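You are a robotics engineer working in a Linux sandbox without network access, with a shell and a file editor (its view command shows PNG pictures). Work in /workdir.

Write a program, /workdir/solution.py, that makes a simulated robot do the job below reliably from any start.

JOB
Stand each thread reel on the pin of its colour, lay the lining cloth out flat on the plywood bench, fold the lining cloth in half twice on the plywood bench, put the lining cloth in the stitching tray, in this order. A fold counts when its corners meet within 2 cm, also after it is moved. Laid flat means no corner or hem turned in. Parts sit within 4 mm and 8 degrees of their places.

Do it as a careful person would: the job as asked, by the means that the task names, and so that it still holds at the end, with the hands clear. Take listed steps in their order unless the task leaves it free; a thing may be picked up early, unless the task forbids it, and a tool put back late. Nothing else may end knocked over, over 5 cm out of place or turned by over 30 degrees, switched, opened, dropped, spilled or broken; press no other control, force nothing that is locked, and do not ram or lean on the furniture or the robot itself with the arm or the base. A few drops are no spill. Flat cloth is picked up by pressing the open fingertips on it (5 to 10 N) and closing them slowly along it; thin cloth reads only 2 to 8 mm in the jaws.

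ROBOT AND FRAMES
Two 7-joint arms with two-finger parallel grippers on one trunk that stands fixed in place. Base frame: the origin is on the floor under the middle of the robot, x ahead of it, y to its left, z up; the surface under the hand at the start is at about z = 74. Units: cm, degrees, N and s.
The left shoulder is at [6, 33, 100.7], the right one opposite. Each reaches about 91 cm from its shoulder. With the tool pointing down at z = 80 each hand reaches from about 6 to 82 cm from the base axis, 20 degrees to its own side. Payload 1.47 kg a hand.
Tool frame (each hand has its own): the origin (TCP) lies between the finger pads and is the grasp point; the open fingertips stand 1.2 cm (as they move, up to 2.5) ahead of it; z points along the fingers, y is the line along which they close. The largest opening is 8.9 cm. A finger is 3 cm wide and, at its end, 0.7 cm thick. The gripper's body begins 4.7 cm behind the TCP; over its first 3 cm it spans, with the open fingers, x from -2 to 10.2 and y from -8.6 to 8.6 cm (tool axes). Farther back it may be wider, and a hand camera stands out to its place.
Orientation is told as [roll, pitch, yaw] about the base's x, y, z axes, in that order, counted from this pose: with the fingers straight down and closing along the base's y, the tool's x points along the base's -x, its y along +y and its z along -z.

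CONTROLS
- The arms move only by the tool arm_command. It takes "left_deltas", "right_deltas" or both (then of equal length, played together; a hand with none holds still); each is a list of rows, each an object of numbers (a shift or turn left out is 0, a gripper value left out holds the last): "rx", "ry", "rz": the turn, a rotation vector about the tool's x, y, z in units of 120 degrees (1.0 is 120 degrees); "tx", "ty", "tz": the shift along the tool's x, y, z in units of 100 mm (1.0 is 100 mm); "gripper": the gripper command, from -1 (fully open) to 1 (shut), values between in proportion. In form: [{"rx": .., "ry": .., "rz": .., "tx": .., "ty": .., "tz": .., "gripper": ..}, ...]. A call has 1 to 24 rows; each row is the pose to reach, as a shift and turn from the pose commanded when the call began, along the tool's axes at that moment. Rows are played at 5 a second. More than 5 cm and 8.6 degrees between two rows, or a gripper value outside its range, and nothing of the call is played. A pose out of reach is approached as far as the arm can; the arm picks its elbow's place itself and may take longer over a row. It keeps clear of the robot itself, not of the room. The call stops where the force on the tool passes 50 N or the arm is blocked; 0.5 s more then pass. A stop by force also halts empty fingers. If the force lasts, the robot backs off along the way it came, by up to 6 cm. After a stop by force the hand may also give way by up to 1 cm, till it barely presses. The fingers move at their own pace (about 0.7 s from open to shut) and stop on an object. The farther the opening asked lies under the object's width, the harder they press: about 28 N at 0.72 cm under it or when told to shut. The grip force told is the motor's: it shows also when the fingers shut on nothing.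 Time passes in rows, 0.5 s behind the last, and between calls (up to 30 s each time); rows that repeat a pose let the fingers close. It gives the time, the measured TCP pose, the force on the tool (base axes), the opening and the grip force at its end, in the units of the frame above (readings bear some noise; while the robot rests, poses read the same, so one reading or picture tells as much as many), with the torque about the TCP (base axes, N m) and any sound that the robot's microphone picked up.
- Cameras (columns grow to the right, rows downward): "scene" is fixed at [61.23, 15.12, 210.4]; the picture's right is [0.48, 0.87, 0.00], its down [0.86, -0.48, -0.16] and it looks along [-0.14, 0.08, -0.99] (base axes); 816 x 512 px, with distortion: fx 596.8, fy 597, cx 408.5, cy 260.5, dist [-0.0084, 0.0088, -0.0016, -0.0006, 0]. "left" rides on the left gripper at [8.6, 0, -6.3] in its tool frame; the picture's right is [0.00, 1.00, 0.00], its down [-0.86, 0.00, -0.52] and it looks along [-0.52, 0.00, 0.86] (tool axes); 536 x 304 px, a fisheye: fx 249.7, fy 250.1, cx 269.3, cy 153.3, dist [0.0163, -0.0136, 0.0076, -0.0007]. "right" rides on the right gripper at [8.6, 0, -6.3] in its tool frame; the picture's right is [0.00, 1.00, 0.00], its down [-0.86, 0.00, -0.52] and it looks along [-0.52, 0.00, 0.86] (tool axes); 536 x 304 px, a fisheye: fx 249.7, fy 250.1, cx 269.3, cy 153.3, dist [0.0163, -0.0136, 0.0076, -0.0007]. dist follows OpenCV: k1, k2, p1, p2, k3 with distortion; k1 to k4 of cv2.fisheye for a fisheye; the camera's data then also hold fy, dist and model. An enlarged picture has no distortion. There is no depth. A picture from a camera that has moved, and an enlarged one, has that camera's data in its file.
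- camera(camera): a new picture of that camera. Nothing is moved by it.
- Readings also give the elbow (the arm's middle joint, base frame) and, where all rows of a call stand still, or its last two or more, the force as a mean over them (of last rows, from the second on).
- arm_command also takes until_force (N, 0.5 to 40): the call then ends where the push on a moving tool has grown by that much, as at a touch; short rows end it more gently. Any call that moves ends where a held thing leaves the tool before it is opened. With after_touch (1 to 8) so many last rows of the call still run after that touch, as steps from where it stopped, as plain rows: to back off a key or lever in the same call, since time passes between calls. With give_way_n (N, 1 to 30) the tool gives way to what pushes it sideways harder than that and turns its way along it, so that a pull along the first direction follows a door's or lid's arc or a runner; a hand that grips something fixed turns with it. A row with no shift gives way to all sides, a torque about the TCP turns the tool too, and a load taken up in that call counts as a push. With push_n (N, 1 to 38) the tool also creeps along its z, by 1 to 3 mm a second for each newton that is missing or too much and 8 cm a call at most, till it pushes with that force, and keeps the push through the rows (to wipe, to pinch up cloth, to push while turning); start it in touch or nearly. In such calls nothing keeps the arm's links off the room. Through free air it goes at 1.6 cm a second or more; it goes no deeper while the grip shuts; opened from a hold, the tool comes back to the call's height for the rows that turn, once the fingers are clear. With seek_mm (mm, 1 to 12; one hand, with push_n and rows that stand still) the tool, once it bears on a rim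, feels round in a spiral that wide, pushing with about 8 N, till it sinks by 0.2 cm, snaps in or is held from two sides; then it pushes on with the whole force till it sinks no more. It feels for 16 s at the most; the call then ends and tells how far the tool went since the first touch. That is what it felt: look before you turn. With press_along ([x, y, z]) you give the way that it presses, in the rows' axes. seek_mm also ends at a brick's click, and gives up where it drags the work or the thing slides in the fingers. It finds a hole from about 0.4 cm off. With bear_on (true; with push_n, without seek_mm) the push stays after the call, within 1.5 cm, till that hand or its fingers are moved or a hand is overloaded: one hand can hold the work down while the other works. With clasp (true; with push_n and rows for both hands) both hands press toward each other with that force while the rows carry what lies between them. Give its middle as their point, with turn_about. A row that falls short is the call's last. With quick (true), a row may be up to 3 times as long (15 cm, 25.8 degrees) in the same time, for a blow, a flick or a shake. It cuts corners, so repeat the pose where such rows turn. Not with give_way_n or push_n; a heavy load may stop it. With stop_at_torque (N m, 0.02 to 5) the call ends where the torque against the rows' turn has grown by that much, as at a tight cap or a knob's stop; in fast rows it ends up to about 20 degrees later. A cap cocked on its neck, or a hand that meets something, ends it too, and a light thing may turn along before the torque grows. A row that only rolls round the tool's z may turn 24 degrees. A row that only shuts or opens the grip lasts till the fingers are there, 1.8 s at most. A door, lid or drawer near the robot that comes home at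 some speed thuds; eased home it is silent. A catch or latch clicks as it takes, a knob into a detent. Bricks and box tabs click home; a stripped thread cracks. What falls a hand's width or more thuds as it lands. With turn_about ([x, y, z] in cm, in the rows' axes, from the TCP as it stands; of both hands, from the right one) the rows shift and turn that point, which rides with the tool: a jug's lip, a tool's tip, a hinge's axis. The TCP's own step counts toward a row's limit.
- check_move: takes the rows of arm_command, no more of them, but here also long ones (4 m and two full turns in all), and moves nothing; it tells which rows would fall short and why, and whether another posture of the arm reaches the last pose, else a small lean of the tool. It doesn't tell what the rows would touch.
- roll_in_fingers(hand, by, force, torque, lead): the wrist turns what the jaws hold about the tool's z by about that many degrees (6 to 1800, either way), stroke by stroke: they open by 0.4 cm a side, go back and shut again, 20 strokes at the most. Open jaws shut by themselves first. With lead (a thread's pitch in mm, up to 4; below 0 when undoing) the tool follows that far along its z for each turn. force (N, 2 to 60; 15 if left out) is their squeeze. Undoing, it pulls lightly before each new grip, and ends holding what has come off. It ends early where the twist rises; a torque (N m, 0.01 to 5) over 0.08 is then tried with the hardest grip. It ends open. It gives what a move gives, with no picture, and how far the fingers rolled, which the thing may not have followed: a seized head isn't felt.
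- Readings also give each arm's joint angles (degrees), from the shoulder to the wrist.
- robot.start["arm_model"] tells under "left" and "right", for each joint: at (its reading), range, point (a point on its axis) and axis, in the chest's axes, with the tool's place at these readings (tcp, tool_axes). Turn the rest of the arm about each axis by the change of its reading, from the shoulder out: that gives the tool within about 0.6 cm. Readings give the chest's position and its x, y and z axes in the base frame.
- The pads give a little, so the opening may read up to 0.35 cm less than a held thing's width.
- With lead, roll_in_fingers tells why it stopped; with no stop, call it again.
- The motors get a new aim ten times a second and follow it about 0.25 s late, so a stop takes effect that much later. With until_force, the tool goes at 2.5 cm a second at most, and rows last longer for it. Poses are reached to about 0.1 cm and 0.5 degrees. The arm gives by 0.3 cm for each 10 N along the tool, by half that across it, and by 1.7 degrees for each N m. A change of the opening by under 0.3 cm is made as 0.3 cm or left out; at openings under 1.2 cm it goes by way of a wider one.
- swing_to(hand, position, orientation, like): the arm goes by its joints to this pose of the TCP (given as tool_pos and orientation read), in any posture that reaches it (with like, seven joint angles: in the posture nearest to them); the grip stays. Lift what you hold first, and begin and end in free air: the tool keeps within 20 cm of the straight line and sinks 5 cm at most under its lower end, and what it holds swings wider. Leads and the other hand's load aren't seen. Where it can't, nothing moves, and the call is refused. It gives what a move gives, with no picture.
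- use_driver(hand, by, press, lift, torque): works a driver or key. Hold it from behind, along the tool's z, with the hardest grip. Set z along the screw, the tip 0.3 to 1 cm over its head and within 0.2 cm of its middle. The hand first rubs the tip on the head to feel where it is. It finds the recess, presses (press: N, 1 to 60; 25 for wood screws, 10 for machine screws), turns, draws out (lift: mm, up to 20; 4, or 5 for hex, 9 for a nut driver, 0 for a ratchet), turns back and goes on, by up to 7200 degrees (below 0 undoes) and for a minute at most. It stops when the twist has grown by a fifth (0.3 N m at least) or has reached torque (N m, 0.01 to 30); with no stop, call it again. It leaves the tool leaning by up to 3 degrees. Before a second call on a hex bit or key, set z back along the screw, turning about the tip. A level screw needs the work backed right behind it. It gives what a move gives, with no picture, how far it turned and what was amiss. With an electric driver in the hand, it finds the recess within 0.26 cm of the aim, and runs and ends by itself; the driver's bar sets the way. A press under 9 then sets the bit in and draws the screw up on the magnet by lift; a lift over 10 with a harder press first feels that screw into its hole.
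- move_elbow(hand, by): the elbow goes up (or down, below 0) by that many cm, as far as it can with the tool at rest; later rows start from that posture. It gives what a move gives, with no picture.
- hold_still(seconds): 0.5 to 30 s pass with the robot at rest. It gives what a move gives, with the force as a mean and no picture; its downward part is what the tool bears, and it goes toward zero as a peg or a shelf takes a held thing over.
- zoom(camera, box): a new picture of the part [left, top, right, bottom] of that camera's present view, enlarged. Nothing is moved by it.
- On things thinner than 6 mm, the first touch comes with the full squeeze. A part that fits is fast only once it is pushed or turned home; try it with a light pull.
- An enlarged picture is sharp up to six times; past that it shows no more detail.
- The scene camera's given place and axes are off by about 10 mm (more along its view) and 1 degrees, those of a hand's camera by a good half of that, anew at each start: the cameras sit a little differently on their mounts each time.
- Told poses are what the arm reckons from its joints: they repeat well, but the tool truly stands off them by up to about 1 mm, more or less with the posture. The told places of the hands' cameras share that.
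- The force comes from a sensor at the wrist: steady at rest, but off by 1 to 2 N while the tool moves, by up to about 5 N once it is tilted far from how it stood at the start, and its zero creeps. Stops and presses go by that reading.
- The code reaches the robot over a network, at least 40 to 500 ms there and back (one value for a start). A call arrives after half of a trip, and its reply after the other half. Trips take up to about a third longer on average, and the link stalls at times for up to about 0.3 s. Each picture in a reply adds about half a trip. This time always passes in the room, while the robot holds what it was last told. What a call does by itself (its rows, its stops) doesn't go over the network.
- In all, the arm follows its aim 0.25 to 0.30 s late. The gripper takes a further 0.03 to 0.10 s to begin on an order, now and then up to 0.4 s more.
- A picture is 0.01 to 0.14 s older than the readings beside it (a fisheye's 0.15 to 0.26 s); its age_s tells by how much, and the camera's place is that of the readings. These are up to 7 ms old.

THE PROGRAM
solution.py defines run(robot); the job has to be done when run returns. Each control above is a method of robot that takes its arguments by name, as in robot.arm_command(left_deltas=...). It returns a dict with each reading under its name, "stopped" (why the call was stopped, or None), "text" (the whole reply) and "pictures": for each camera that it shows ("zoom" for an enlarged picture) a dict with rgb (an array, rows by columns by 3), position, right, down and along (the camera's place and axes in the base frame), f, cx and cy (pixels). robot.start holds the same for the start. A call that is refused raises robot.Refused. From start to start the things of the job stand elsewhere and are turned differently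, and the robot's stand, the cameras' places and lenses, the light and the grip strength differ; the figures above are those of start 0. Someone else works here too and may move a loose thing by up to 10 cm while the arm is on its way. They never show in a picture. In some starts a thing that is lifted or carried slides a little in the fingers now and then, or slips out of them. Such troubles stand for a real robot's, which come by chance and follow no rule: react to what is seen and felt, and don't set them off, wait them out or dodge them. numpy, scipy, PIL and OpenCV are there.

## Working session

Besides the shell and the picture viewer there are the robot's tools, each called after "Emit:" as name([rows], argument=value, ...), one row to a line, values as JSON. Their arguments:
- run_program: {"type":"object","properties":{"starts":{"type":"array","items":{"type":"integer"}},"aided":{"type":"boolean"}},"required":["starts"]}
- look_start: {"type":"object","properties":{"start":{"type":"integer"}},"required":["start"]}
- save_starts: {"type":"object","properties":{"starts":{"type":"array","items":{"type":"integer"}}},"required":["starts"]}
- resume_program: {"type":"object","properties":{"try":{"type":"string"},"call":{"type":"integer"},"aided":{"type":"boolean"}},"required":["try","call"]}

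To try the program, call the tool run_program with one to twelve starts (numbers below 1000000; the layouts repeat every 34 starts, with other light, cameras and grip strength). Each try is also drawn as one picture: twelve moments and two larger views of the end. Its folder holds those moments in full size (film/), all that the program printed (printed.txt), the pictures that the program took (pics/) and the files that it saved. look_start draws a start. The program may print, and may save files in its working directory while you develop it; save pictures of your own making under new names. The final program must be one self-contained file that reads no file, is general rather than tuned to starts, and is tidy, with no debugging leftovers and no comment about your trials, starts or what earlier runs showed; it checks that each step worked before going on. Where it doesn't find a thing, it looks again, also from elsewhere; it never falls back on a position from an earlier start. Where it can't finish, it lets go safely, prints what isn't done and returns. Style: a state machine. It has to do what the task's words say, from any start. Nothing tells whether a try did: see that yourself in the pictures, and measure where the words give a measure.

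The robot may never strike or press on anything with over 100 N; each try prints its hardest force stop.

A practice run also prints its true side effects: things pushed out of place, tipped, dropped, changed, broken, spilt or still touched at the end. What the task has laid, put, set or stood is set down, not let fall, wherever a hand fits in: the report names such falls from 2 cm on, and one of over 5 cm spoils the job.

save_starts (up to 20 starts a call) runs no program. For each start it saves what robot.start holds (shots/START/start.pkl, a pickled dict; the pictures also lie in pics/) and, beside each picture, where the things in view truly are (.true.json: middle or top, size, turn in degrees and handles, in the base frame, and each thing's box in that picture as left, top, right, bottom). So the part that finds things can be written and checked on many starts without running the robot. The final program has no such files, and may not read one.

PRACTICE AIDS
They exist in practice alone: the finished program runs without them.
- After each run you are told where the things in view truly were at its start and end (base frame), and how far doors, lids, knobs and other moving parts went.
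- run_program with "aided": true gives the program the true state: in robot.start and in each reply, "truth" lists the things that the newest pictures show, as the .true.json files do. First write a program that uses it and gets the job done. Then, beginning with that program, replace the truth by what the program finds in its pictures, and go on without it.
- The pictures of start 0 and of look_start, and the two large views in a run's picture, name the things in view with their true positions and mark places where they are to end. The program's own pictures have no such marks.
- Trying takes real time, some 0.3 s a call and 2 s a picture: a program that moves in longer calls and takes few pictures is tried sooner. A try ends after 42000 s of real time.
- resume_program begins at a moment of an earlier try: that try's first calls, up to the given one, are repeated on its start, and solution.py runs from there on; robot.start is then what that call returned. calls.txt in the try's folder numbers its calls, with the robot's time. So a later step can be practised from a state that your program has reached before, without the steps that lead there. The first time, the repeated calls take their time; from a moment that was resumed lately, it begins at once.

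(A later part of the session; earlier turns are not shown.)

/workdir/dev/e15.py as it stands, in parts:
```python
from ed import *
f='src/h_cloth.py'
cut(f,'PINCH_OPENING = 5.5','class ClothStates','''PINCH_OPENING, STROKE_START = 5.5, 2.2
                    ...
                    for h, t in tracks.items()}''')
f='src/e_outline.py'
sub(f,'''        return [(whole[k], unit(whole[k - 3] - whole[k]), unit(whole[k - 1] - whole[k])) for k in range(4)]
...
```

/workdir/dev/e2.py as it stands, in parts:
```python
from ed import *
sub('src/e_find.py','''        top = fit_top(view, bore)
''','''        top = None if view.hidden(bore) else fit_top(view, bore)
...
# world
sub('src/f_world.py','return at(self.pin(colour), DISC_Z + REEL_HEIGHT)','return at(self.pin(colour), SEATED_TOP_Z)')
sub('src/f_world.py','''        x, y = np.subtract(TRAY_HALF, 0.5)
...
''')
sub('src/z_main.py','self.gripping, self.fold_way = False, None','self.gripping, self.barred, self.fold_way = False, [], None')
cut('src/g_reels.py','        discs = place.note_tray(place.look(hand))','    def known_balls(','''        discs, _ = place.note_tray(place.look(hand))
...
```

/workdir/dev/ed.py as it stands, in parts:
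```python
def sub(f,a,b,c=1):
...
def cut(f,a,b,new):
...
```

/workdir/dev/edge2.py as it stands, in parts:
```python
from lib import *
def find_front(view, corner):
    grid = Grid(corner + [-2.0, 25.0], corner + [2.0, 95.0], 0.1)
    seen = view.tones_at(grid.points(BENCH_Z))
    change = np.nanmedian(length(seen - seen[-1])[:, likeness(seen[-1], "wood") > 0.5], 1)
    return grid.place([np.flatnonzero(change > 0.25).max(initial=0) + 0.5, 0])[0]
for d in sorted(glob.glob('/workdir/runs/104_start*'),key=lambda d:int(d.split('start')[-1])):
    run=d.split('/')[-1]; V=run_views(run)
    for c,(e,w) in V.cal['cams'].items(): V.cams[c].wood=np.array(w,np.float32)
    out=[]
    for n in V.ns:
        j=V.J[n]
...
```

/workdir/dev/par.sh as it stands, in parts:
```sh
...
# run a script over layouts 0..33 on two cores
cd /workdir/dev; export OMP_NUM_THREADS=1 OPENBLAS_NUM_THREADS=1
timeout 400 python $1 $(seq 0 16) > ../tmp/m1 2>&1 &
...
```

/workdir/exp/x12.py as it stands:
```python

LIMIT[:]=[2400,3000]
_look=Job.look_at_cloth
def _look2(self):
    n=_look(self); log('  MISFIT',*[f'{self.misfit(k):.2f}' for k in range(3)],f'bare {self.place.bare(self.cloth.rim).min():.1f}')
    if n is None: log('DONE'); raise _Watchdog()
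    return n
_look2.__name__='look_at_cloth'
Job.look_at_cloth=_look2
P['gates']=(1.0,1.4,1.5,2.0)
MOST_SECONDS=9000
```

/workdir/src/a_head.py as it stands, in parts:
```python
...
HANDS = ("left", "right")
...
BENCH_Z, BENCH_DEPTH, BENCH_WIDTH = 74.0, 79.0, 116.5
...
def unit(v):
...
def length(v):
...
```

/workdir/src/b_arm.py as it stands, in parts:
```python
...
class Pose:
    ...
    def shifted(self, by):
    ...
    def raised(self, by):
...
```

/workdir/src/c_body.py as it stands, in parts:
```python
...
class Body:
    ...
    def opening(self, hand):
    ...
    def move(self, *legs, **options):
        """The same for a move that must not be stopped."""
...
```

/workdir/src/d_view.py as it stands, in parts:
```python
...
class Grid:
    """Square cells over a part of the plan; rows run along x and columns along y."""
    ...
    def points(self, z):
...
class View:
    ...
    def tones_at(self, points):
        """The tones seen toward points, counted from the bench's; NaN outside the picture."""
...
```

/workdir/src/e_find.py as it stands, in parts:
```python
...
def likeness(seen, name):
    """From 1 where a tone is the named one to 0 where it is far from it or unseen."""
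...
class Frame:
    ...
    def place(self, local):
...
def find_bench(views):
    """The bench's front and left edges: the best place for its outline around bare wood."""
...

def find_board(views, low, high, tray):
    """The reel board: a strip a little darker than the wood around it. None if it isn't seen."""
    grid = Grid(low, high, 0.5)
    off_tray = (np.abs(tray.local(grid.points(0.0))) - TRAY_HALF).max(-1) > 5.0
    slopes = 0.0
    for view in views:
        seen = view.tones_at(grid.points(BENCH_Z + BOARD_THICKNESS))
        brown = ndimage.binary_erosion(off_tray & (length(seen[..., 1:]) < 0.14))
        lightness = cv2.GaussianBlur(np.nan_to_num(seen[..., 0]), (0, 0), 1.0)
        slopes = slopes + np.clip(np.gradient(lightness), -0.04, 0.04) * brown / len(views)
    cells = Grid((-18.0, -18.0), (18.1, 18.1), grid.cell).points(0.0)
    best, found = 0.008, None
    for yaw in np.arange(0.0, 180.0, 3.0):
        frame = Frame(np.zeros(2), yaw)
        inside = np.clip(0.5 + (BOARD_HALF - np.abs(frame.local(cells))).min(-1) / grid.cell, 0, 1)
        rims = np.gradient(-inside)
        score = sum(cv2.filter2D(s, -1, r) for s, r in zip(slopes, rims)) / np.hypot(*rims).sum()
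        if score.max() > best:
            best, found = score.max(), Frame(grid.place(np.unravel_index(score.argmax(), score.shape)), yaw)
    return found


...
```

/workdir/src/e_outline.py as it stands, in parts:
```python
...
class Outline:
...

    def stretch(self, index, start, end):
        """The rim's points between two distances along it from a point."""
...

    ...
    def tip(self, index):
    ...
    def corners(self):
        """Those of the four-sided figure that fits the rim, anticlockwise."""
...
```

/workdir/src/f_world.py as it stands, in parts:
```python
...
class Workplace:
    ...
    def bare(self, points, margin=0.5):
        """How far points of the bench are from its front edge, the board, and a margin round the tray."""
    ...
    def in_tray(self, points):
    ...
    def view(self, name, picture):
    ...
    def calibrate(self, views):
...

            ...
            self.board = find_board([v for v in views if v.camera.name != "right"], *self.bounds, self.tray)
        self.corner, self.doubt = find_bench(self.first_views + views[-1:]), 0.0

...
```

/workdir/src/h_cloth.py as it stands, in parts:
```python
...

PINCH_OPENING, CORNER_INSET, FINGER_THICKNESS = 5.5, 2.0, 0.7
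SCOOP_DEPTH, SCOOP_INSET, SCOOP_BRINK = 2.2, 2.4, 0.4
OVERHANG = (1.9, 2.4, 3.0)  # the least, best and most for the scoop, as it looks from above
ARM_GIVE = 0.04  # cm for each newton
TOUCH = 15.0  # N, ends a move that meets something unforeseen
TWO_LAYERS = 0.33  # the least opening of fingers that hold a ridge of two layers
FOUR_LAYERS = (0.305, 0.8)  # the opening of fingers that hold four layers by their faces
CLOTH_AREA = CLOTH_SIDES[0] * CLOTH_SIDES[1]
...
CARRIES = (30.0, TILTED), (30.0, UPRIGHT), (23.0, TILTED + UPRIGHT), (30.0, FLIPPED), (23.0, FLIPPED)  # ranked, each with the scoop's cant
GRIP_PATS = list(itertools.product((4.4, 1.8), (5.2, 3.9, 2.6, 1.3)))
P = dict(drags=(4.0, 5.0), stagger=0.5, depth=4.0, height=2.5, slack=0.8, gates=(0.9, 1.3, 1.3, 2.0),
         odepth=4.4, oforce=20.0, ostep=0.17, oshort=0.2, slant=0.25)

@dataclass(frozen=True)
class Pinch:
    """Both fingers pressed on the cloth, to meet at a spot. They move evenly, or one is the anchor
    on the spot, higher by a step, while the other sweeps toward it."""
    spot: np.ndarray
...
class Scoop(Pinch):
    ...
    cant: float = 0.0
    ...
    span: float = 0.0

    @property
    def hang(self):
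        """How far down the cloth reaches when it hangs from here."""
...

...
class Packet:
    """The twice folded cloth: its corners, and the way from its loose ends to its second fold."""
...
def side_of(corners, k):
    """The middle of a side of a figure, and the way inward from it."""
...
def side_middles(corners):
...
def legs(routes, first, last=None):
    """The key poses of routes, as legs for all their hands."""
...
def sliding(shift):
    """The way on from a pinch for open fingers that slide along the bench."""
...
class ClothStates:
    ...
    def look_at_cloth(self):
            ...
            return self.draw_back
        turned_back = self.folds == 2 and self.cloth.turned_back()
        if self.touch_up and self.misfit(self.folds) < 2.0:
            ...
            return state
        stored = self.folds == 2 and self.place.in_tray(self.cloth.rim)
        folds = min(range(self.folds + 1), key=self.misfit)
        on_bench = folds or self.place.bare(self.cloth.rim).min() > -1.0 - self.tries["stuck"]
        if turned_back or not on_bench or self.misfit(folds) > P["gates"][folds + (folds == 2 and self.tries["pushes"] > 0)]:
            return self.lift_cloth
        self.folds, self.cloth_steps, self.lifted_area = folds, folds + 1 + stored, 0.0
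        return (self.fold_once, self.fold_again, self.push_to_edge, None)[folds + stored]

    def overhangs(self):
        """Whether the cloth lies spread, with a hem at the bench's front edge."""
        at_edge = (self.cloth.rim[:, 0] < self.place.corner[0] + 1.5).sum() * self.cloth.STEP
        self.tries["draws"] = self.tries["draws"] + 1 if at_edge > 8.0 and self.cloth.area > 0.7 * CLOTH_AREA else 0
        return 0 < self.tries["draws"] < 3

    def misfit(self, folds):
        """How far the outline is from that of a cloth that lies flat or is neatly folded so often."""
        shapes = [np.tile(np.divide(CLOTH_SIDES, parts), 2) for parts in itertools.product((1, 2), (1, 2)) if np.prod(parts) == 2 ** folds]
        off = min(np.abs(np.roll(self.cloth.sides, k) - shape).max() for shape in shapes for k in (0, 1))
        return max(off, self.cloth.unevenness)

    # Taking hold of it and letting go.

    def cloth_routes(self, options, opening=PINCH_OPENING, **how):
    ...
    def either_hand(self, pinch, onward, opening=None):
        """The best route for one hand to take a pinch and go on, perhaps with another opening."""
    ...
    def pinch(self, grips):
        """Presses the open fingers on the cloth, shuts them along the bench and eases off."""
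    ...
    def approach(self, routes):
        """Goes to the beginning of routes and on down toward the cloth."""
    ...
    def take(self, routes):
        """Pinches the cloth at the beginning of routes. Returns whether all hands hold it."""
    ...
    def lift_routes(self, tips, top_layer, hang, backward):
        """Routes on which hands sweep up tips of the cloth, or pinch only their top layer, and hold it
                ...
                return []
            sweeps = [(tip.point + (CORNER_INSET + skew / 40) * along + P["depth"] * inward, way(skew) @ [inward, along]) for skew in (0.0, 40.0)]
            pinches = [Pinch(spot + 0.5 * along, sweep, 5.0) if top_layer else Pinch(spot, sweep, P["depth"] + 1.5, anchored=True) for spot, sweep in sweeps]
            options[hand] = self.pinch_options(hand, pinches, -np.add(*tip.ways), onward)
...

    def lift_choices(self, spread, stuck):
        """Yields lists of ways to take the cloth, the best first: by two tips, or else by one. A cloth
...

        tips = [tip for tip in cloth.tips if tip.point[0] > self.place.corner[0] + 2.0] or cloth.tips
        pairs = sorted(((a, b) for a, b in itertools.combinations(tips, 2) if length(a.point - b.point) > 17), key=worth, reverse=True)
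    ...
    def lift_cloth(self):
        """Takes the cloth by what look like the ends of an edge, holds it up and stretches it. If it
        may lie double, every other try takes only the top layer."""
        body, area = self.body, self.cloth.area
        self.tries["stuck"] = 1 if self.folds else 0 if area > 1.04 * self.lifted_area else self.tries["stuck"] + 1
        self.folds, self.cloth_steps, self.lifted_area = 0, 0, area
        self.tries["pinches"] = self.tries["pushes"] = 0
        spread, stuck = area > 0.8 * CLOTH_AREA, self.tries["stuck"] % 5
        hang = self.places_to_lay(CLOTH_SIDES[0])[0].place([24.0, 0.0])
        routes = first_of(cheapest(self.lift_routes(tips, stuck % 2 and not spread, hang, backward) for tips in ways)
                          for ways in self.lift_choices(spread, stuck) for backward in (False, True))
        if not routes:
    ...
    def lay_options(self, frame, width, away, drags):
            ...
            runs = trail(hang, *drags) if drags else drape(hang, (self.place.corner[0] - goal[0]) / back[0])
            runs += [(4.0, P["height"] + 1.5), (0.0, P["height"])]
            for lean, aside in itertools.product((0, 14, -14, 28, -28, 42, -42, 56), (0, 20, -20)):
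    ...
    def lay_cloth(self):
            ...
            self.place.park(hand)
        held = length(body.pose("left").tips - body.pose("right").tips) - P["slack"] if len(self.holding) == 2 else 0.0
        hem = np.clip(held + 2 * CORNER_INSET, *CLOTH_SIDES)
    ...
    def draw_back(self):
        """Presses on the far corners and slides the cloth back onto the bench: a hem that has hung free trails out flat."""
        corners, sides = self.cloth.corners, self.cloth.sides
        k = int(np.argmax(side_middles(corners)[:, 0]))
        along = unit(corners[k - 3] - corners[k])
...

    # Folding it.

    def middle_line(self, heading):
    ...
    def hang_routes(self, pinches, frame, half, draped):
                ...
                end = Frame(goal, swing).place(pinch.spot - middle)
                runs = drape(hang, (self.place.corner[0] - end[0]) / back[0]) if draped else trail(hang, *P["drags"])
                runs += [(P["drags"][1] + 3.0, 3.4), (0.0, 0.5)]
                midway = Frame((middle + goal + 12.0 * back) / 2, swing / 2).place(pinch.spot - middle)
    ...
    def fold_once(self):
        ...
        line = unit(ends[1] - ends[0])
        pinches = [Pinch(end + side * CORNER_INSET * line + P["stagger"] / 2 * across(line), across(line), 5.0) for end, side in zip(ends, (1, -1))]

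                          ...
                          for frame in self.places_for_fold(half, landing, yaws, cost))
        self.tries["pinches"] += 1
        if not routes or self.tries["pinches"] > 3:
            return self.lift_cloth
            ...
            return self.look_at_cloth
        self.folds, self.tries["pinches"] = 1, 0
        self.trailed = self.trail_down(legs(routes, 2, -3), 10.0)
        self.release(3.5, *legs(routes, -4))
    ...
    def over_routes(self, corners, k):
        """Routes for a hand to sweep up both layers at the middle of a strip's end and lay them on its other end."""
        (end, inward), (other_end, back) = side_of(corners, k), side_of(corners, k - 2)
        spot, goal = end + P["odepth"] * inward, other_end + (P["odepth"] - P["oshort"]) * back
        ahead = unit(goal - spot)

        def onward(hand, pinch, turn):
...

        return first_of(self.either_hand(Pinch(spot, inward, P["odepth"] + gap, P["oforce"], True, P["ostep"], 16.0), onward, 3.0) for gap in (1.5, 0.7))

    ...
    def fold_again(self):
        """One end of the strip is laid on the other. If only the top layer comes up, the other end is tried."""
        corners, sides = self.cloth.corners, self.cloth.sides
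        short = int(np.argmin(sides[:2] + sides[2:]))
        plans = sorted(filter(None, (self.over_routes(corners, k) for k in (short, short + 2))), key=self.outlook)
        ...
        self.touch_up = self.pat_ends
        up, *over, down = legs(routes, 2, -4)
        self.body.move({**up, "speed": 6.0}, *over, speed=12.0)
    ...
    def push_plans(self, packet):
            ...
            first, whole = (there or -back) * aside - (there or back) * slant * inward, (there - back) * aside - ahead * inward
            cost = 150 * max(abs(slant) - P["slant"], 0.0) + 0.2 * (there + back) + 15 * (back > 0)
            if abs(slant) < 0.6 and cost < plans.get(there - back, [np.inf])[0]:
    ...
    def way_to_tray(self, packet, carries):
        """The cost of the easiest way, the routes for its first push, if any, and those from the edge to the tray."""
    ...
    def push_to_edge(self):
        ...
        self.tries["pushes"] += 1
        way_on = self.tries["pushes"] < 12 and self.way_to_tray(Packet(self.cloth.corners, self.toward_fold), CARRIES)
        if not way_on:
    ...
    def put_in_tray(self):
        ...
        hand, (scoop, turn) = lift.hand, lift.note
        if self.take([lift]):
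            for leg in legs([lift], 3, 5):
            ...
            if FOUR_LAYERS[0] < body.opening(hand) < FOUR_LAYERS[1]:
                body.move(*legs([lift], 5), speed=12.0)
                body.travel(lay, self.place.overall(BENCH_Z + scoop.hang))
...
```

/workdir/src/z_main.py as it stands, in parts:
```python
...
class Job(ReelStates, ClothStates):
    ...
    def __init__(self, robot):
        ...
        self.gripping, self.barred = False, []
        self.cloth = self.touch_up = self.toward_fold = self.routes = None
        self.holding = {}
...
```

```bash
cd /workdir; grep "NOTE jaw" runs/104_*/log.txt; sed -n 14,45p src/g_reels.py; sed -n 112,200p src/c_body.py; cat dev/dry12.py | cut -c1-240
```

```text
runs/104_start8/log.txt:  NOTE jaw over 2.4 S 1.4 up [1.9 2.4 2.9 1.8] x [-2.2 -2.1 -1.6 -2.6] y [-0.   0.   0.1 -0.1]

    def survey(self):
        """Looks at pins and reels from several sides; that also tells how the cameras are mounted."""
        place = self.place
        views = list(place.first_views)
        for view in views:
            place.tray = find_tray(view, *place.bounds) or place.tray
        for spot in ((45, 30), (25, 25), (60, 35), (40, 12), (40, 60)):
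            if place.tray is None:
                view = place.look_at("right", at(place.corner + spot, BENCH_Z), tilt=40, distance=34)
                place.tray = find_tray(view, *place.bounds)
        if place.tray is None:
            raise Setback("the stitching tray is not to be seen")
        for turn, tilt, distance in ((60, 12, 24), (0, 40, 32), (0, 12, 21), (-60, 12, 24)):
            views.append(place.look_at("right", at(place.pin("white"), DISC_Z), turn, tilt, distance))
            place.tray = find_tray(views[-1], *place.bounds) or place.tray
        place.park("right")
        tops = [top for view in place.first_views for top, _ in place.loose_tops(view)]
        middle = np.median(tops + [at(place.corner + [25.0, 95.0], 80.0)], 0)
        for turn, tilt, distance in ((-80, 12, 26), (0, 25, 36), (0, 0, 20), (60, 12, 24)):
            views.append(place.look_at("left", middle, turn, tilt, distance))
        place.park("left")
        views.append(place.look("scene"))
        place.calibrate(views)
        place.note_heap(views[-1])
        self.fallback = self.recover_reel
        return self.choose_reel

    def choose_reel(self):
        """Takes the reels in the order of their pins, from the farther end of the row."""
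        place = self.place
        shoulder = self.body.arm["right"].shoulder[:2]
        """The measured pose; its heading is unwound as the wrist joint is."""
        turn = Rotation.from_euler("xyz", self.readings[hand + "_orientation"], degrees=True)
        pose = Pose.from_axes(self.readings[hand + "_tool_pos"], turn.as_matrix() * [-1.0, 1.0, -1.0])
        return self.arm[hand].unwound(pose, self.joints(hand)[6])

    # Planning.

    def room(self, hand, postures, opening, blocks, other=None):
        """For each posture, the room to spare among blocks and beside the other arm's postures.
        A fully bent arm strays from its line, and must keep its fingers off the bench."""
        middles, radii = self.arm[hand].balls(postures.reshape(-1, 7), opening)
        spare = gaps(middles, blocks) - radii - self.MARGINS
        solid = len(ARM_BALLS) + len(HAND_BALLS)
        above = middles[:, :solid, 2] - BENCH_Z - (radii + self.MARGINS)[:solid]
        hand_and_upper_arm = ((middles[:, len(ARM_BALLS):], radii[len(ARM_BALLS):]), (middles[:, :UPPER_ARM], radii[:UPPER_ARM]))
        unbent = np.maximum((166.0 - postures[..., 3].ravel()) / 4.0, middles[:, solid:, 2].min(1) - BENCH_Z - 2.5)
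        room = np.min([spare.min(1), above.min(1), apart(*hand_and_upper_arm) + 1.0, unbent], 0)
        if other is not None:
            room = np.minimum(room, apart((middles, radii), self.arm[OTHER[hand]].balls(other.reshape(-1, 7), opening)))
        return room.reshape(postures.shape[:-1])

    def routes(self, hand, options, opening, blocks, other=None, counts=None, onward=False):
        """The routes for those options that a hand can follow, from any posture or onward from its
        present one. An option is a cost, a list of key poses and perhaps a note."""
        arm = self.arm[hand]
        if onward or not options:
            swivels, first = np.zeros(len(options)), np.tile(self.joints(hand), (len(options), 1))
        else:
            swivels, poses = np.repeat(SWIVELS, len(options)), [option[1][0] for option in options] * len(SWIVELS)
            first, reached = arm.solve(poses, swivels)
            reached &= [abs(arm.unwound(pose, roll).heading - pose.heading) < 1.0 for pose, roll in zip(poses, first[:, 6])]
            options = list(itertools.compress(options * len(SWIVELS), reached))
            swivels, first = swivels[reached], first[reached]
        if not options:
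            return []
        counts = leg_counts(options) if counts is None else counts
        postures, kept = arm.follow(first, [between(option[1], counts) for option in options])
        if not kept.any():
            return []
        rooms = self.room(hand, postures[kept], opening, blocks, other).min(1)
        return [Route(hand, options[k][1], postures[k], room, options[k][0] + abs(swivels[k]) / 10, *options[k][2:])
                for k, room in zip(np.flatnonzero(kept), rooms)]

    def clear_route(self, hand, options, opening, blocks, **how):
        """The cheapest route with room to spare, or None."""
        options = sorted(options, key=lambda option: option[0])
        for first in range(0, len(options), 40):
            routes = [r for r in self.routes(hand, options[first:first + 40], opening, blocks, **how) if r.room > 0]
            if routes:
                return min(routes, key=lambda route: route.price)
        return None

    def best_route(self, hand, options, opening, blocks):
        """The same beside the other arm as it stands; there has to be one."""
        route = self.clear_route(hand, options, opening, blocks, other=self.joints(OTHER[hand]))
        if route is None:
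            raise NoWay(f"no clear route for the {hand} hand")
        return route

    def routes_together(self, options, opening, blocks, **how):
        """The cheapest routes that hands can follow in step, given options for each; none if there are none."""
        counts = leg_counts(itertools.chain(*options.values()))
        choices = []
        for hand in sorted(options, reverse=True):
            choices.append([route for route in self.routes(hand, options[hand], opening, blocks, counts=counts, **how)
                            if route.room > 0])
            if not choices[-1]:
                return []
        balls = {id(route): self.arm[route.hand].balls(route.postures, opening) for route in itertools.chain(*choices)}
        for routes in sorted(itertools.product(*choices), key=total_price)[:400]:
            first = routes[0]
            if all(apart(balls[id(first)], balls[id(route)]).min() > 0 for route in routes[1:]):
                return list(routes)
        return []

    def swing_room(self, hand, starts, ends, blocks):
        """The room to spare along swings between postures."""
        shares = np.linspace(0.0, 1.0, 17)[:, None]
        postures = starts[:, None] * (1 - shares) + ends[:, None] * shares
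        return self.room(hand, postures, self.opening(hand), blocks, self.joints(OTHER[hand]))

    # Moving.

    def swing(self, hand, posture, splits=3):
        """Goes to a posture by the joints, in parts if the tool would stray far from a straight line."""
        arm = self.arm[hand]
        postures = np.linspace(self.joints(hand), posture, 9)
        pos, axes = arm.tool(*arm.links(postures))
        strays = length(pos - np.linspace(pos[0], pos[-1], 9)).max() > 19 or pos[:, 2].min() < pos[::8, 2].min() - 4
"""folds, push and tray on the kinematic mock"""
from why import *
def rect(c,yaw,w,d): return G['Frame'](np.array(c),yaw).place([(0,-w/2),(d,-w/2),(d,w/2),(0,w/2)])
if __name__=='__main__':
  for n in map(int,sys.argv[1:]):
    m,j,p,C0=dry_job(n,.3); C=C0[:,:2]; out=[n,f'{p.corner[0]:.0f}']; t0=time.process_time(); stretchy(j); T=[0]
    if os.environ.get('WIDE'): C=rect(j.places_to_lay(43)[0].centre,j.places_to_lay(43)[0].yaw,43,37.1)
    def lap(): t=time.process_time(); d=t-max(T[0],t0); T[0]=t; return f'({d:.0f}s)'
    tk=j.take; taken=[]; j.take=lambda r:(taken.append(r),tk(r))[1]
    sl=j.slide; j.slide=lambda r:(taken.append(r),sl(r))[1]
    hr=j.hang_routes; H=[]; j.hang_routes=lambda *a:(H.append(a),hr(*a))[1]
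    HOW={}; KEEP=[]; tr=j.tray_route; j.tray_route=lambda l,*c:(KEEP.append(tr(l,*c)),HOW.__setitem__(id(KEEP[-1]),c),KEEP[-1])[2]
    def info(): r=taken[-1][0]; return f'{r.hand[0]} l{length(r.note[1].lean):.0f} room{r.room:.1f}'
    try:
        j.cloth=outline(C); park(p); ap=j.approach; A=[]; j.approach=lambda r:(A.append(r),ap(r))[1]; j.pat_corners(); out.append('pat'+''.join(r[0].hand[0] for r in A)+lap()); park(p)
        if j.fold_once()!=j.look_at_cloth: raise G['Setback']('NOFOLD')
        _,fr,half,draped=H[-1]; S=fr.place(G['rectangle'](-half,half))
        out.append(f'f1{"D" if draped else ""} n{len(H)} {fr.centre.round()}/{fr.yaw:.0f} free{p.bare(fr.place(G["filling"](-half,half))).min():.0f}'+lap())
        for first in eval(os.environ.get("FIRST","(0,1)")):
          try:
            j.cloth=outline(S); park(p); j.tries['pinches']=first; j.tries['pushes']=0
            if j.fold_again()!=j.look_at_cloth: raise G['Setback']('NOF2')
            s=fr.local(taken[-1][0].note[0].spot)[0]; r=taken[-1][0]; out.append(f'f2 {s:.0f} '+info()+f' L{length(r.keys[-2].lean):.0f} s{length(r.keys[-2].pos-r.keys[-3].pos):.0f}')
            C=fr.place(G['rectangle']((-half[0],-half[1]),(0,half[1])) if s>0 else G['rectangle']((0,-half[1]),half))
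            j.toward_fold=-taken[-1][0].note[0].sweep; j.holding={}; j.cloth=outline(C); park(p); j.cloth=outline(C); park(p)
            while (nx:=j.push_to_edge())==j.look_at_cloth:
                r=taken[-1][0]; d=(r.keys[2].pos-r.keys[1].pos)[:2]; d=d-(.3+.5+j.cloth.unevenness if d@j.toward_fold>0 else 1.5+j.cloth.unevenness)*G['unit'](d); C=C+d; out.append(f'p{d.round()}o{r.note[0].opening:.0f}')
                j.cloth=outline(C); park(p)
            if nx!=j.put_in_tray: raise G['Setback'](f'NOPUSH {C.mean(0).round()}')
            j.put_in_tray()
            r=taken[-1][0]; y=j.routes[1]; out.append(f"D{r.note[0].cant:.0f} "+info()+f' y{r.note[0].spot[1]:.0f} {HOW[id(y)]} L{length(y.keys[-3].lean):.0f} s{length(y.keys[-3].pos-y.keys[-4].pos):.0f} r{y.room:.1f}'+lap())
          except G['Setback'] as e: out.append(repr(e)); j.holding={}
    except G['Setback'] as e: out.append(repr(e))
    print(*out,sep=' | ',flush=True)
```

```bash
cd /workdir; cat dev/ed.py; cat > /tmp/e1.py <<'E'
import sys; sys.path.insert(0,'/workdir/dev')
from ed import *
H='src/h_cloth.py'
sub('src/e_find.py','''def find_board(views''','''def find_front(view, corner):
    """The bench's front edge, more exactly: where the tone of the wood ends."""
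    grid = Grid(corner + [-2.0, 25.0], corner + [2.0, 95.0], 0.1)
    seen = view.tones_at(grid.points(BENCH_Z))
    changed = (length(seen - seen[-1]) > 0.25)[:, likeness(seen[-1], "wood") > 0.5]
    beyond = np.flatnonzero(2 * changed.sum(1) > changed.shape[1])
    return np.array([grid.place(beyond.max() + 0.5)[0], corner[1]]) if len(beyond) else corner


def find_board(views''')
sub('src/f_world.py','find_bench(self.first_views + views[-1:]), 0.0','find_front(views[-1], find_bench(self.first_views + views[-1:])), 0.0')
cut('src/e_outline.py','''    @property
    def inner_edges''','''    def stretch(self''','''    def inner_edges(self, inset=2.0):
        """The points inside the rim where a hem or a sharp fold shows."""
        return self.grid.place(np.argwhere((self.creases > 0.03) & (self.depth > inset)))

    def turned_back(self, corners=()):
        """Whether long edges show inside the rim, or short ones near some corners."""
        near = [(length(self.inner_edges(1.35) - corner) < 7.0).sum() for corner in corners]
        return max([len(self.inner_edges()) / 15, *near]) * self.grid.cell ** 2 > 0.4

''')
sub(H,'SCOOP_BRINK = 2.2, 2.4, 0.4','SCOOP_BRINK = 2.2, 2.4, 0.8')
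sub(H,'OVERHANG = (1.9, 2.4, 3.0)','OVERHANG = (1.1, 1.65, 2.4)')
sub(H,'''TWO_LAYERS = 0.33  # the least opening of fingers that hold a ridge of two layers
FOUR_LAYERS = (0.305, 0.8)''','''FOUR_LAYERS = (0.295, 0.8)''')
cut(H,'P = dict(drags','''

@dataclass(frozen=True)
class Pinch''','')
sub(H,'PINCH_OPENING, CORNER_INSET, FINGER_THICKNESS = 5.5, 2.0, 0.7\n','''PINCH_OPENING, CORNER_INSET, FINGER_THICKNESS = 5.5, 2.0, 0.7
CORNER_SWEEP, END_SWEEP = 4.0, 4.4  # how much cloth a finger sweeps up from a hem
''')
sub(H,'''    @property
    def near_side(self):''','''    def moved_to(self, corners):
        """The same as seen elsewhere: where it droops over the bench's edge, it is as long as before."""
        (was, was_far), (near, far) = (np.roll(figure, -np.argmin(side_middles(figure)[:, 0]), 0)[[[0, 1], [3, 2]]] for figure in (self.corners, corners))
        near = far + unit(near - far) * np.maximum(length(near - far), length(was - was_far) - 0.2)[:, None]
        return replace(self, corners=np.vstack([near, far[::-1]]))

    @property
    def near_side(self):''')
cut(H,'''        turned_back = self.folds == 2''','''    def overhangs(self)''','''        stored = self.folds == 2 and self.place.in_tray(self.cloth.rim)
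        if self.folds == 2 and (stored or not self.packet) and self.cloth.turned_back() and self.tries["strokes"] < 3:
            return self.stroke_corner
        if self.touch_up and self.misfit(self.folds) < 2.0 + self.folds:
            state, self.touch_up = self.touch_up, None
            return state
        folds = min(range(self.folds + 1), key=self.misfit)
        if not self.is_neat(folds, stored):
            return self.lift_cloth
        self.folds, self.cloth_steps, self.lifted_area = folds, folds + 1 + stored, 0.0
        return (self.fold_once, self.fold_again, self.push_to_edge, None)[folds + stored]

    def is_neat(self, folds, stored):
        """Whether the cloth lies as it should, folded so often. On its way to the tray it may droop."""
        cloth, misfit = self.cloth, self.misfit(folds)
        if folds == 0:
            return misfit < 1.05 and self.place.bare(cloth.rim).min() > -1.0 - self.tries["stuck"]
        if folds == 1:
            return misfit < 1.7 and not cloth.turned_back(cloth.corners[np.argsort(cloth.corners @ self.trailed)[:2]])
        return misfit < 4.0 if self.packet and not stored else misfit < 2.0 and not cloth.turned_back()

''')
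sub(H,'P["depth"] * inward','CORNER_SWEEP * inward')
sub(H,'P["depth"] + 1.5','CORNER_SWEEP + 1.5')
sub(H,'[(4.0, P["height"] + 1.5), (0.0, P["height"])]','[(4.0, 4.0), (0.0, 2.5)]')
sub(H,'P["slack"]','0.8')
sub(H,'P["stagger"] / 2','0.25')
sub(H,'*P["drags"])','4.0, 5.0)')
sub(H,'P["drags"][1] + 3.0','8.0')
# unfolding from the side of the hems
sub(H,'''if tip.point[0] > self.place.corner[0] + 2.0] or cloth.tips''','''if tip.point[0] > self.place.corner[0] + (-1.0 if top_layer else 2.0)] or cloth.tips''')
sub(H,'def lift_choices(self, spread, stuck):','def lift_choices(self, spread, stuck, top_layer):')
sub(H,'''        self.folds, self.cloth_steps, self.lifted_area = 0, 0, area
        self.tries["pinches"] = self.tries["pushes"] = 0
        spread, stuck = area > 0.8 * CLOTH_AREA, self.tries["stuck"] % 5
''','''        if self.folds and not self.place.in_tray(self.cloth.rim.mean(0)):
            self.trailed = -self.trailed
        self.folds, self.cloth_steps, self.lifted_area, self.packet = 0, 0, area, None
        self.tries["pinches"] = self.tries["strokes"] = self.tries["pushes"] = self.tries["scoops"] = 0
        spread, stuck = area > 0.8 * CLOTH_AREA, self.tries["stuck"] % 5
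        top_layer = stuck % 2 and not spread
''')
sub(H,'self.lift_routes(tips, stuck % 2 and not spread, hang, backward)','self.lift_routes(tips, top_layer, hang, backward)')
sub(H,'self.lift_choices(spread, stuck)','self.lift_choices(spread, stuck, top_layer)')
sub(H,'''        may lie double, every other try takes only the top layer."""''','''        may lie double, every other try takes only the top layer; a spoilt fold is opened from its hems."""''')
sub(H,'''    # Folding it.
''','''    def stroke_corner(self):
        """Shut fingers skim over a corner that has fallen back, square to its fold, and roll it out."""
        self.tries["strokes"] += 1
        edges = self.cloth.inner_edges()
        corner = max(self.cloth.corners, key=lambda corner: np.maximum(12.0 - length(edges - corner), 0.0).sum())
        fold = edges[np.argsort(length(edges - corner))[:200]].mean(0)
        outward, ground = unit(corner - fold), self.place.ground(fold)
        run = min(2 * length(corner - fold) + 2.0, 14.0)
        for route in self.either_hand(Pinch(corner - run * outward, outward, 0.0, most_tilt=16.0), sliding((run + 1.0) * outward)):
            self.approach([route])
            self.body.move(*({route.hand: key.raised(ground - BENCH_Z + SKIM)} for key in route.keys[1:3]), speed=6.0)
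            self.body.move(*legs([route], -1))
        return self.look_at_cloth

    # Folding it.
''')
sub(H,'ARM_GIVE = 0.04','SKIM = 0.65  # a height just over that of four layers\nARM_GIVE = 0.04')
sub(H,'''        self.folds, self.tries["pinches"] = 1, 0
''','''        self.folds, self.tries["pinches"], self.ridge = 1, 0, min(map(self.body.opening, HANDS))
''')
cut(H,'''        (end, inward), (other_end, back) = side_of''','''        ahead = unit(goal - spot)''','''        (end, inward), (other_end, back) = side_of(corners, k), side_of(corners, k - 2)
        surplus = length(other_end - corners[k - 2]) - length(end - corners[k])
        spot, goal = end + END_SWEEP * inward, other_end + (END_SWEEP - 0.5) * back - surplus * self.trailed
''')
sub(H,'''lay them on its other end."""''','''lay them on its other end,
        hem on hem, and rather a little too far: the push to the edge evens that out."""''')
sub(H,'P["odepth"] + gap, P["oforce"], True, P["ostep"], 16.0','END_SWEEP + gap, 20.0, True, 0.17, 16.0')
cut(H,'''        """One end of the strip is laid on the other.''','''        corners, sides = self.cloth.corners, self.cloth.sides
        short''','''        """One end of the strip is laid on the other. If only the top layer comes up, the other end is
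        tried. A thin ridge lies nearer to the hems, and has to go farther."""
''')
cut(H,'''        self.tries["pinches"] += 1
        if not self.take(routes) or self.body.opening(route.hand) < TWO''','''        up, *over, down''','''        pinch, turn = route.note
        self.tries["pinches"] += 1
        self.touch_up, self.toward_fold = self.pat_ends, pinch.sweep
        if not self.take(routes) or self.body.opening(route.hand) < min(self.ridge + 0.06, 0.33):
            self.spread({route.hand: (replace(pinch, spot=pinch.spot - 1.2 * pinch.sweep), turn)})
            return self.look_at_cloth
        self.folds, self.tries["pinches"], self.toward_fold = 2, 0, -pinch.sweep
        farther = np.interp(self.body.opening(route.hand), (0.3, 0.39), (1.2, 0.0)) * pinch.sweep
        routes = [replace(route, keys=[key.shifted(farther) for key in route.keys])]
''')
sub(H,'''        way_on = self.tries["pushes"] < 12 and self.way_to_tray(Packet(self.cloth.corners, self.toward_fold), CARRIES)''','''        self.packet = self.packet or Packet(self.cloth.corners, self.toward_fold)
        way_on = self.tries["pushes"] < 12 and self.way_to_tray(self.packet.moved_to(self.cloth.corners), CARRIES)''')
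sub(H,'P["slant"], 0.0) + 0.2 * (there + back) + 15 * (back > 0)','0.25, 0.0) + 0.2 * (there + back) + 30 * (back > 0)')
cut(H,'''        if self.take([lift]):''','''                body.move(*legs([lift], 5)''','''        least, most = FOUR_LAYERS[0] - 0.02 * self.tries["scoops"], FOUR_LAYERS[1]
        self.tries["scoops"] += 1
        if self.take([lift]):
            for leg in legs([lift], 3, 5):
                if least < body.opening(hand) < most:
                    body.move(leg, speed=8.0)
            if least < body.opening(hand) < most:
''')
sub('src/z_main.py','self.toward_fold = self.routes = None','self.toward_fold = self.ridge = self.packet = self.routes = None')
E
python /tmp/e1.py; grep -n 'P\[' src/*.py; grep -n "class Route" -B2 -A16 src/c_body.py; sed -i "/P\['gates'\]/d" exp/x12.py; ./build.sh exp/dbg.py; sed -n 1,24p src/h_cloth.py
```

```text
def sub(f,a,b,c=1):
    f='/workdir/'+f; s=open(f).read(); assert a in s,(f,a); open(f,'w').write(s.replace(a,b,c))
def cut(f,a,b,new):
    f='/workdir/'+f; s=open(f).read(); i=s.index(a); j=s.index(b,i) if b else len(s); open(f,'w').write(s[:i]+new+s[j:])
57-
58-@dataclass
59:class Route:
60-    """Key poses for a hand, the postures along them, and the least room to spare in cm."""
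61-    hand: str
62-    keys: list
63-    postures: np.ndarray
64-    room: float
65-    cost: float
66-    note: object = None
67-
68-    @property
69-    def price(self):
70-        return self.cost + 40 * max(0.0, 1.0 - self.room)
71-
72-
73-def total_price(routes):
74-    return sum(route.price for route in routes)
75-


# ---------------------------------------------------------------- states: the cloth

PINCH_OPENING, CORNER_INSET, FINGER_THICKNESS = 5.5, 2.0, 0.7
CORNER_SWEEP, END_SWEEP = 4.0, 4.4  # how much cloth a finger sweeps up from a hem
SCOOP_DEPTH, SCOOP_INSET, SCOOP_BRINK = 2.2, 2.4, 0.8
OVERHANG = (1.1, 1.65, 2.4)  # the least, best and most for the scoop, as it looks from above
SKIM = 0.65  # a height just over that of four layers
ARM_GIVE = 0.04  # cm for each newton
TOUCH = 15.0  # N, ends a move that meets something unforeseen
FOUR_LAYERS = (0.295, 0.8)  # the opening of fingers that hold four layers by their faces
CLOTH_AREA = CLOTH_SIDES[0] * CLOTH_SIDES[1]
CORNER_PATS = ((3.6, 3.6), (1.3, 4.2), (4.2, 1.3), (2.4, 2.4), (1.3, 1.3))  # from its two hems
END_PATS = list(itertools.product((0.0, 2.7, 5.4, 8.0), (4.0, 2.7, 1.4)))  # along the end and inward
# Ways to carry the folded cloth: flip, tilt and outward lean. Its layers shift least if it is well tilted and not flipped.
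TILTED, UPRIGHT = ((0, 45, 0), (0, 30, 0), (0, 30, 20)), ((0, 15, 0), (0, 15, 20), (0, 15, 40))
FLIPPED = (180, 30, 0), (180, 30, 20), (180, 15, 20), (180, 15, 40)
CARRIES = (30.0, TILTED), (30.0, UPRIGHT), (23.0, TILTED + UPRIGHT), (30.0, FLIPPED), (23.0, FLIPPED)  # ranked, each with the scoop's cant
GRIP_PATS = list(itertools.product((4.4, 1.8), (5.2, 3.9, 2.6, 1.3)))


@dataclass(frozen=True)
class Pinch:
```

```bash
cd /workdir; ls; wc -l src/*.py; cat build.sh; ls exp dev runs | head -150
```

```text
__pycache__
build.sh
dev
exp
joints.jsonl
log.txt
old
pics
runs
shots
solution.py
src
start0
tmp
    72 src/a_head.py
   224 src/b_arm.py
   293 src/c_body.py
   143 src/d_view.py
   241 src/e_find.py
   127 src/e_outline.py
   258 src/f_world.py
   384 src/g_reels.py
   832 src/h_cloth.py
    59 src/z_main.py
  2633 total
#!/bin/bash
cd /workdir; cat src/*.py "$@" > solution.py; python -c "import ast;ast.parse(open('/workdir/solution.py').read())"
dev:
acc.py
backs.py
bd.py
c1.py
c2.py
c3.py
cant.py
common.py
corn.py
crimp.py
crs.py
crs2.py
cs.py
d2.py
diag.py
dry.py
dry10.py
dry11.py
dry12.py
dry13.py
dry14.py
dry15.py
dry16.py
dry17.py
dry18.py
dry19.py
dry20.py
dry21.py
dry22.py
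dry3.py
dry4.py
dry5.py
dry6.py
dry7.py
dry8.py
dry9.py
e15.py
e2.py
ed.py
edge.py
edge2.py
ends.py
ev.py
f1.py
f2log.py
f2o.py
f2s.py
flats.py
folds.py
fr.py
hc.py
hem.py
hg.py
hp.py
ikfit.py
ins.py
last.sh
lay.py
lay34.py
lays.py
lays2.py
lib.py
lifts.py
lk.py
ln.sh
looks.py
ly.py
mkres.py
mock.py
mockc.py
mockd.py
mockl.py
moment.py
mont.py
moved.py
mp.py
mz.py
ns.py
nw.py
offs.py
outl.py
ov.py
par.sh
pics.py
pk.py
plan34.py
rack.py
recal.py
rl.py
room.py
rows.py
s1.py
s2.py
s3.py
seat.py
seq.py
sl.py
slide.py
sp.py
sq.py
st.py
t1.py
t9.py
tab.py
tips.py
tops_data.py
tops_stat.py
tops_test.py
tr.py
tri.py
trp.py
two.py
why.py
wr.py
z.sh
zs.py

exp:
dbg.py
e1.py
e2.py
e3.py
olib.py
plib.py
q.py
queue.txt
quick.py
reelonly.py
res.py
slib.py
u1.py
u2.py
u3.py
u4.py
v1.py
v2.py
v3.py
v4.py
v5.py
v6.py
v7.py
w1.py
w2.py
w3.py
w4.py
wlib.py
x1.py
x10.py
x11.py
```

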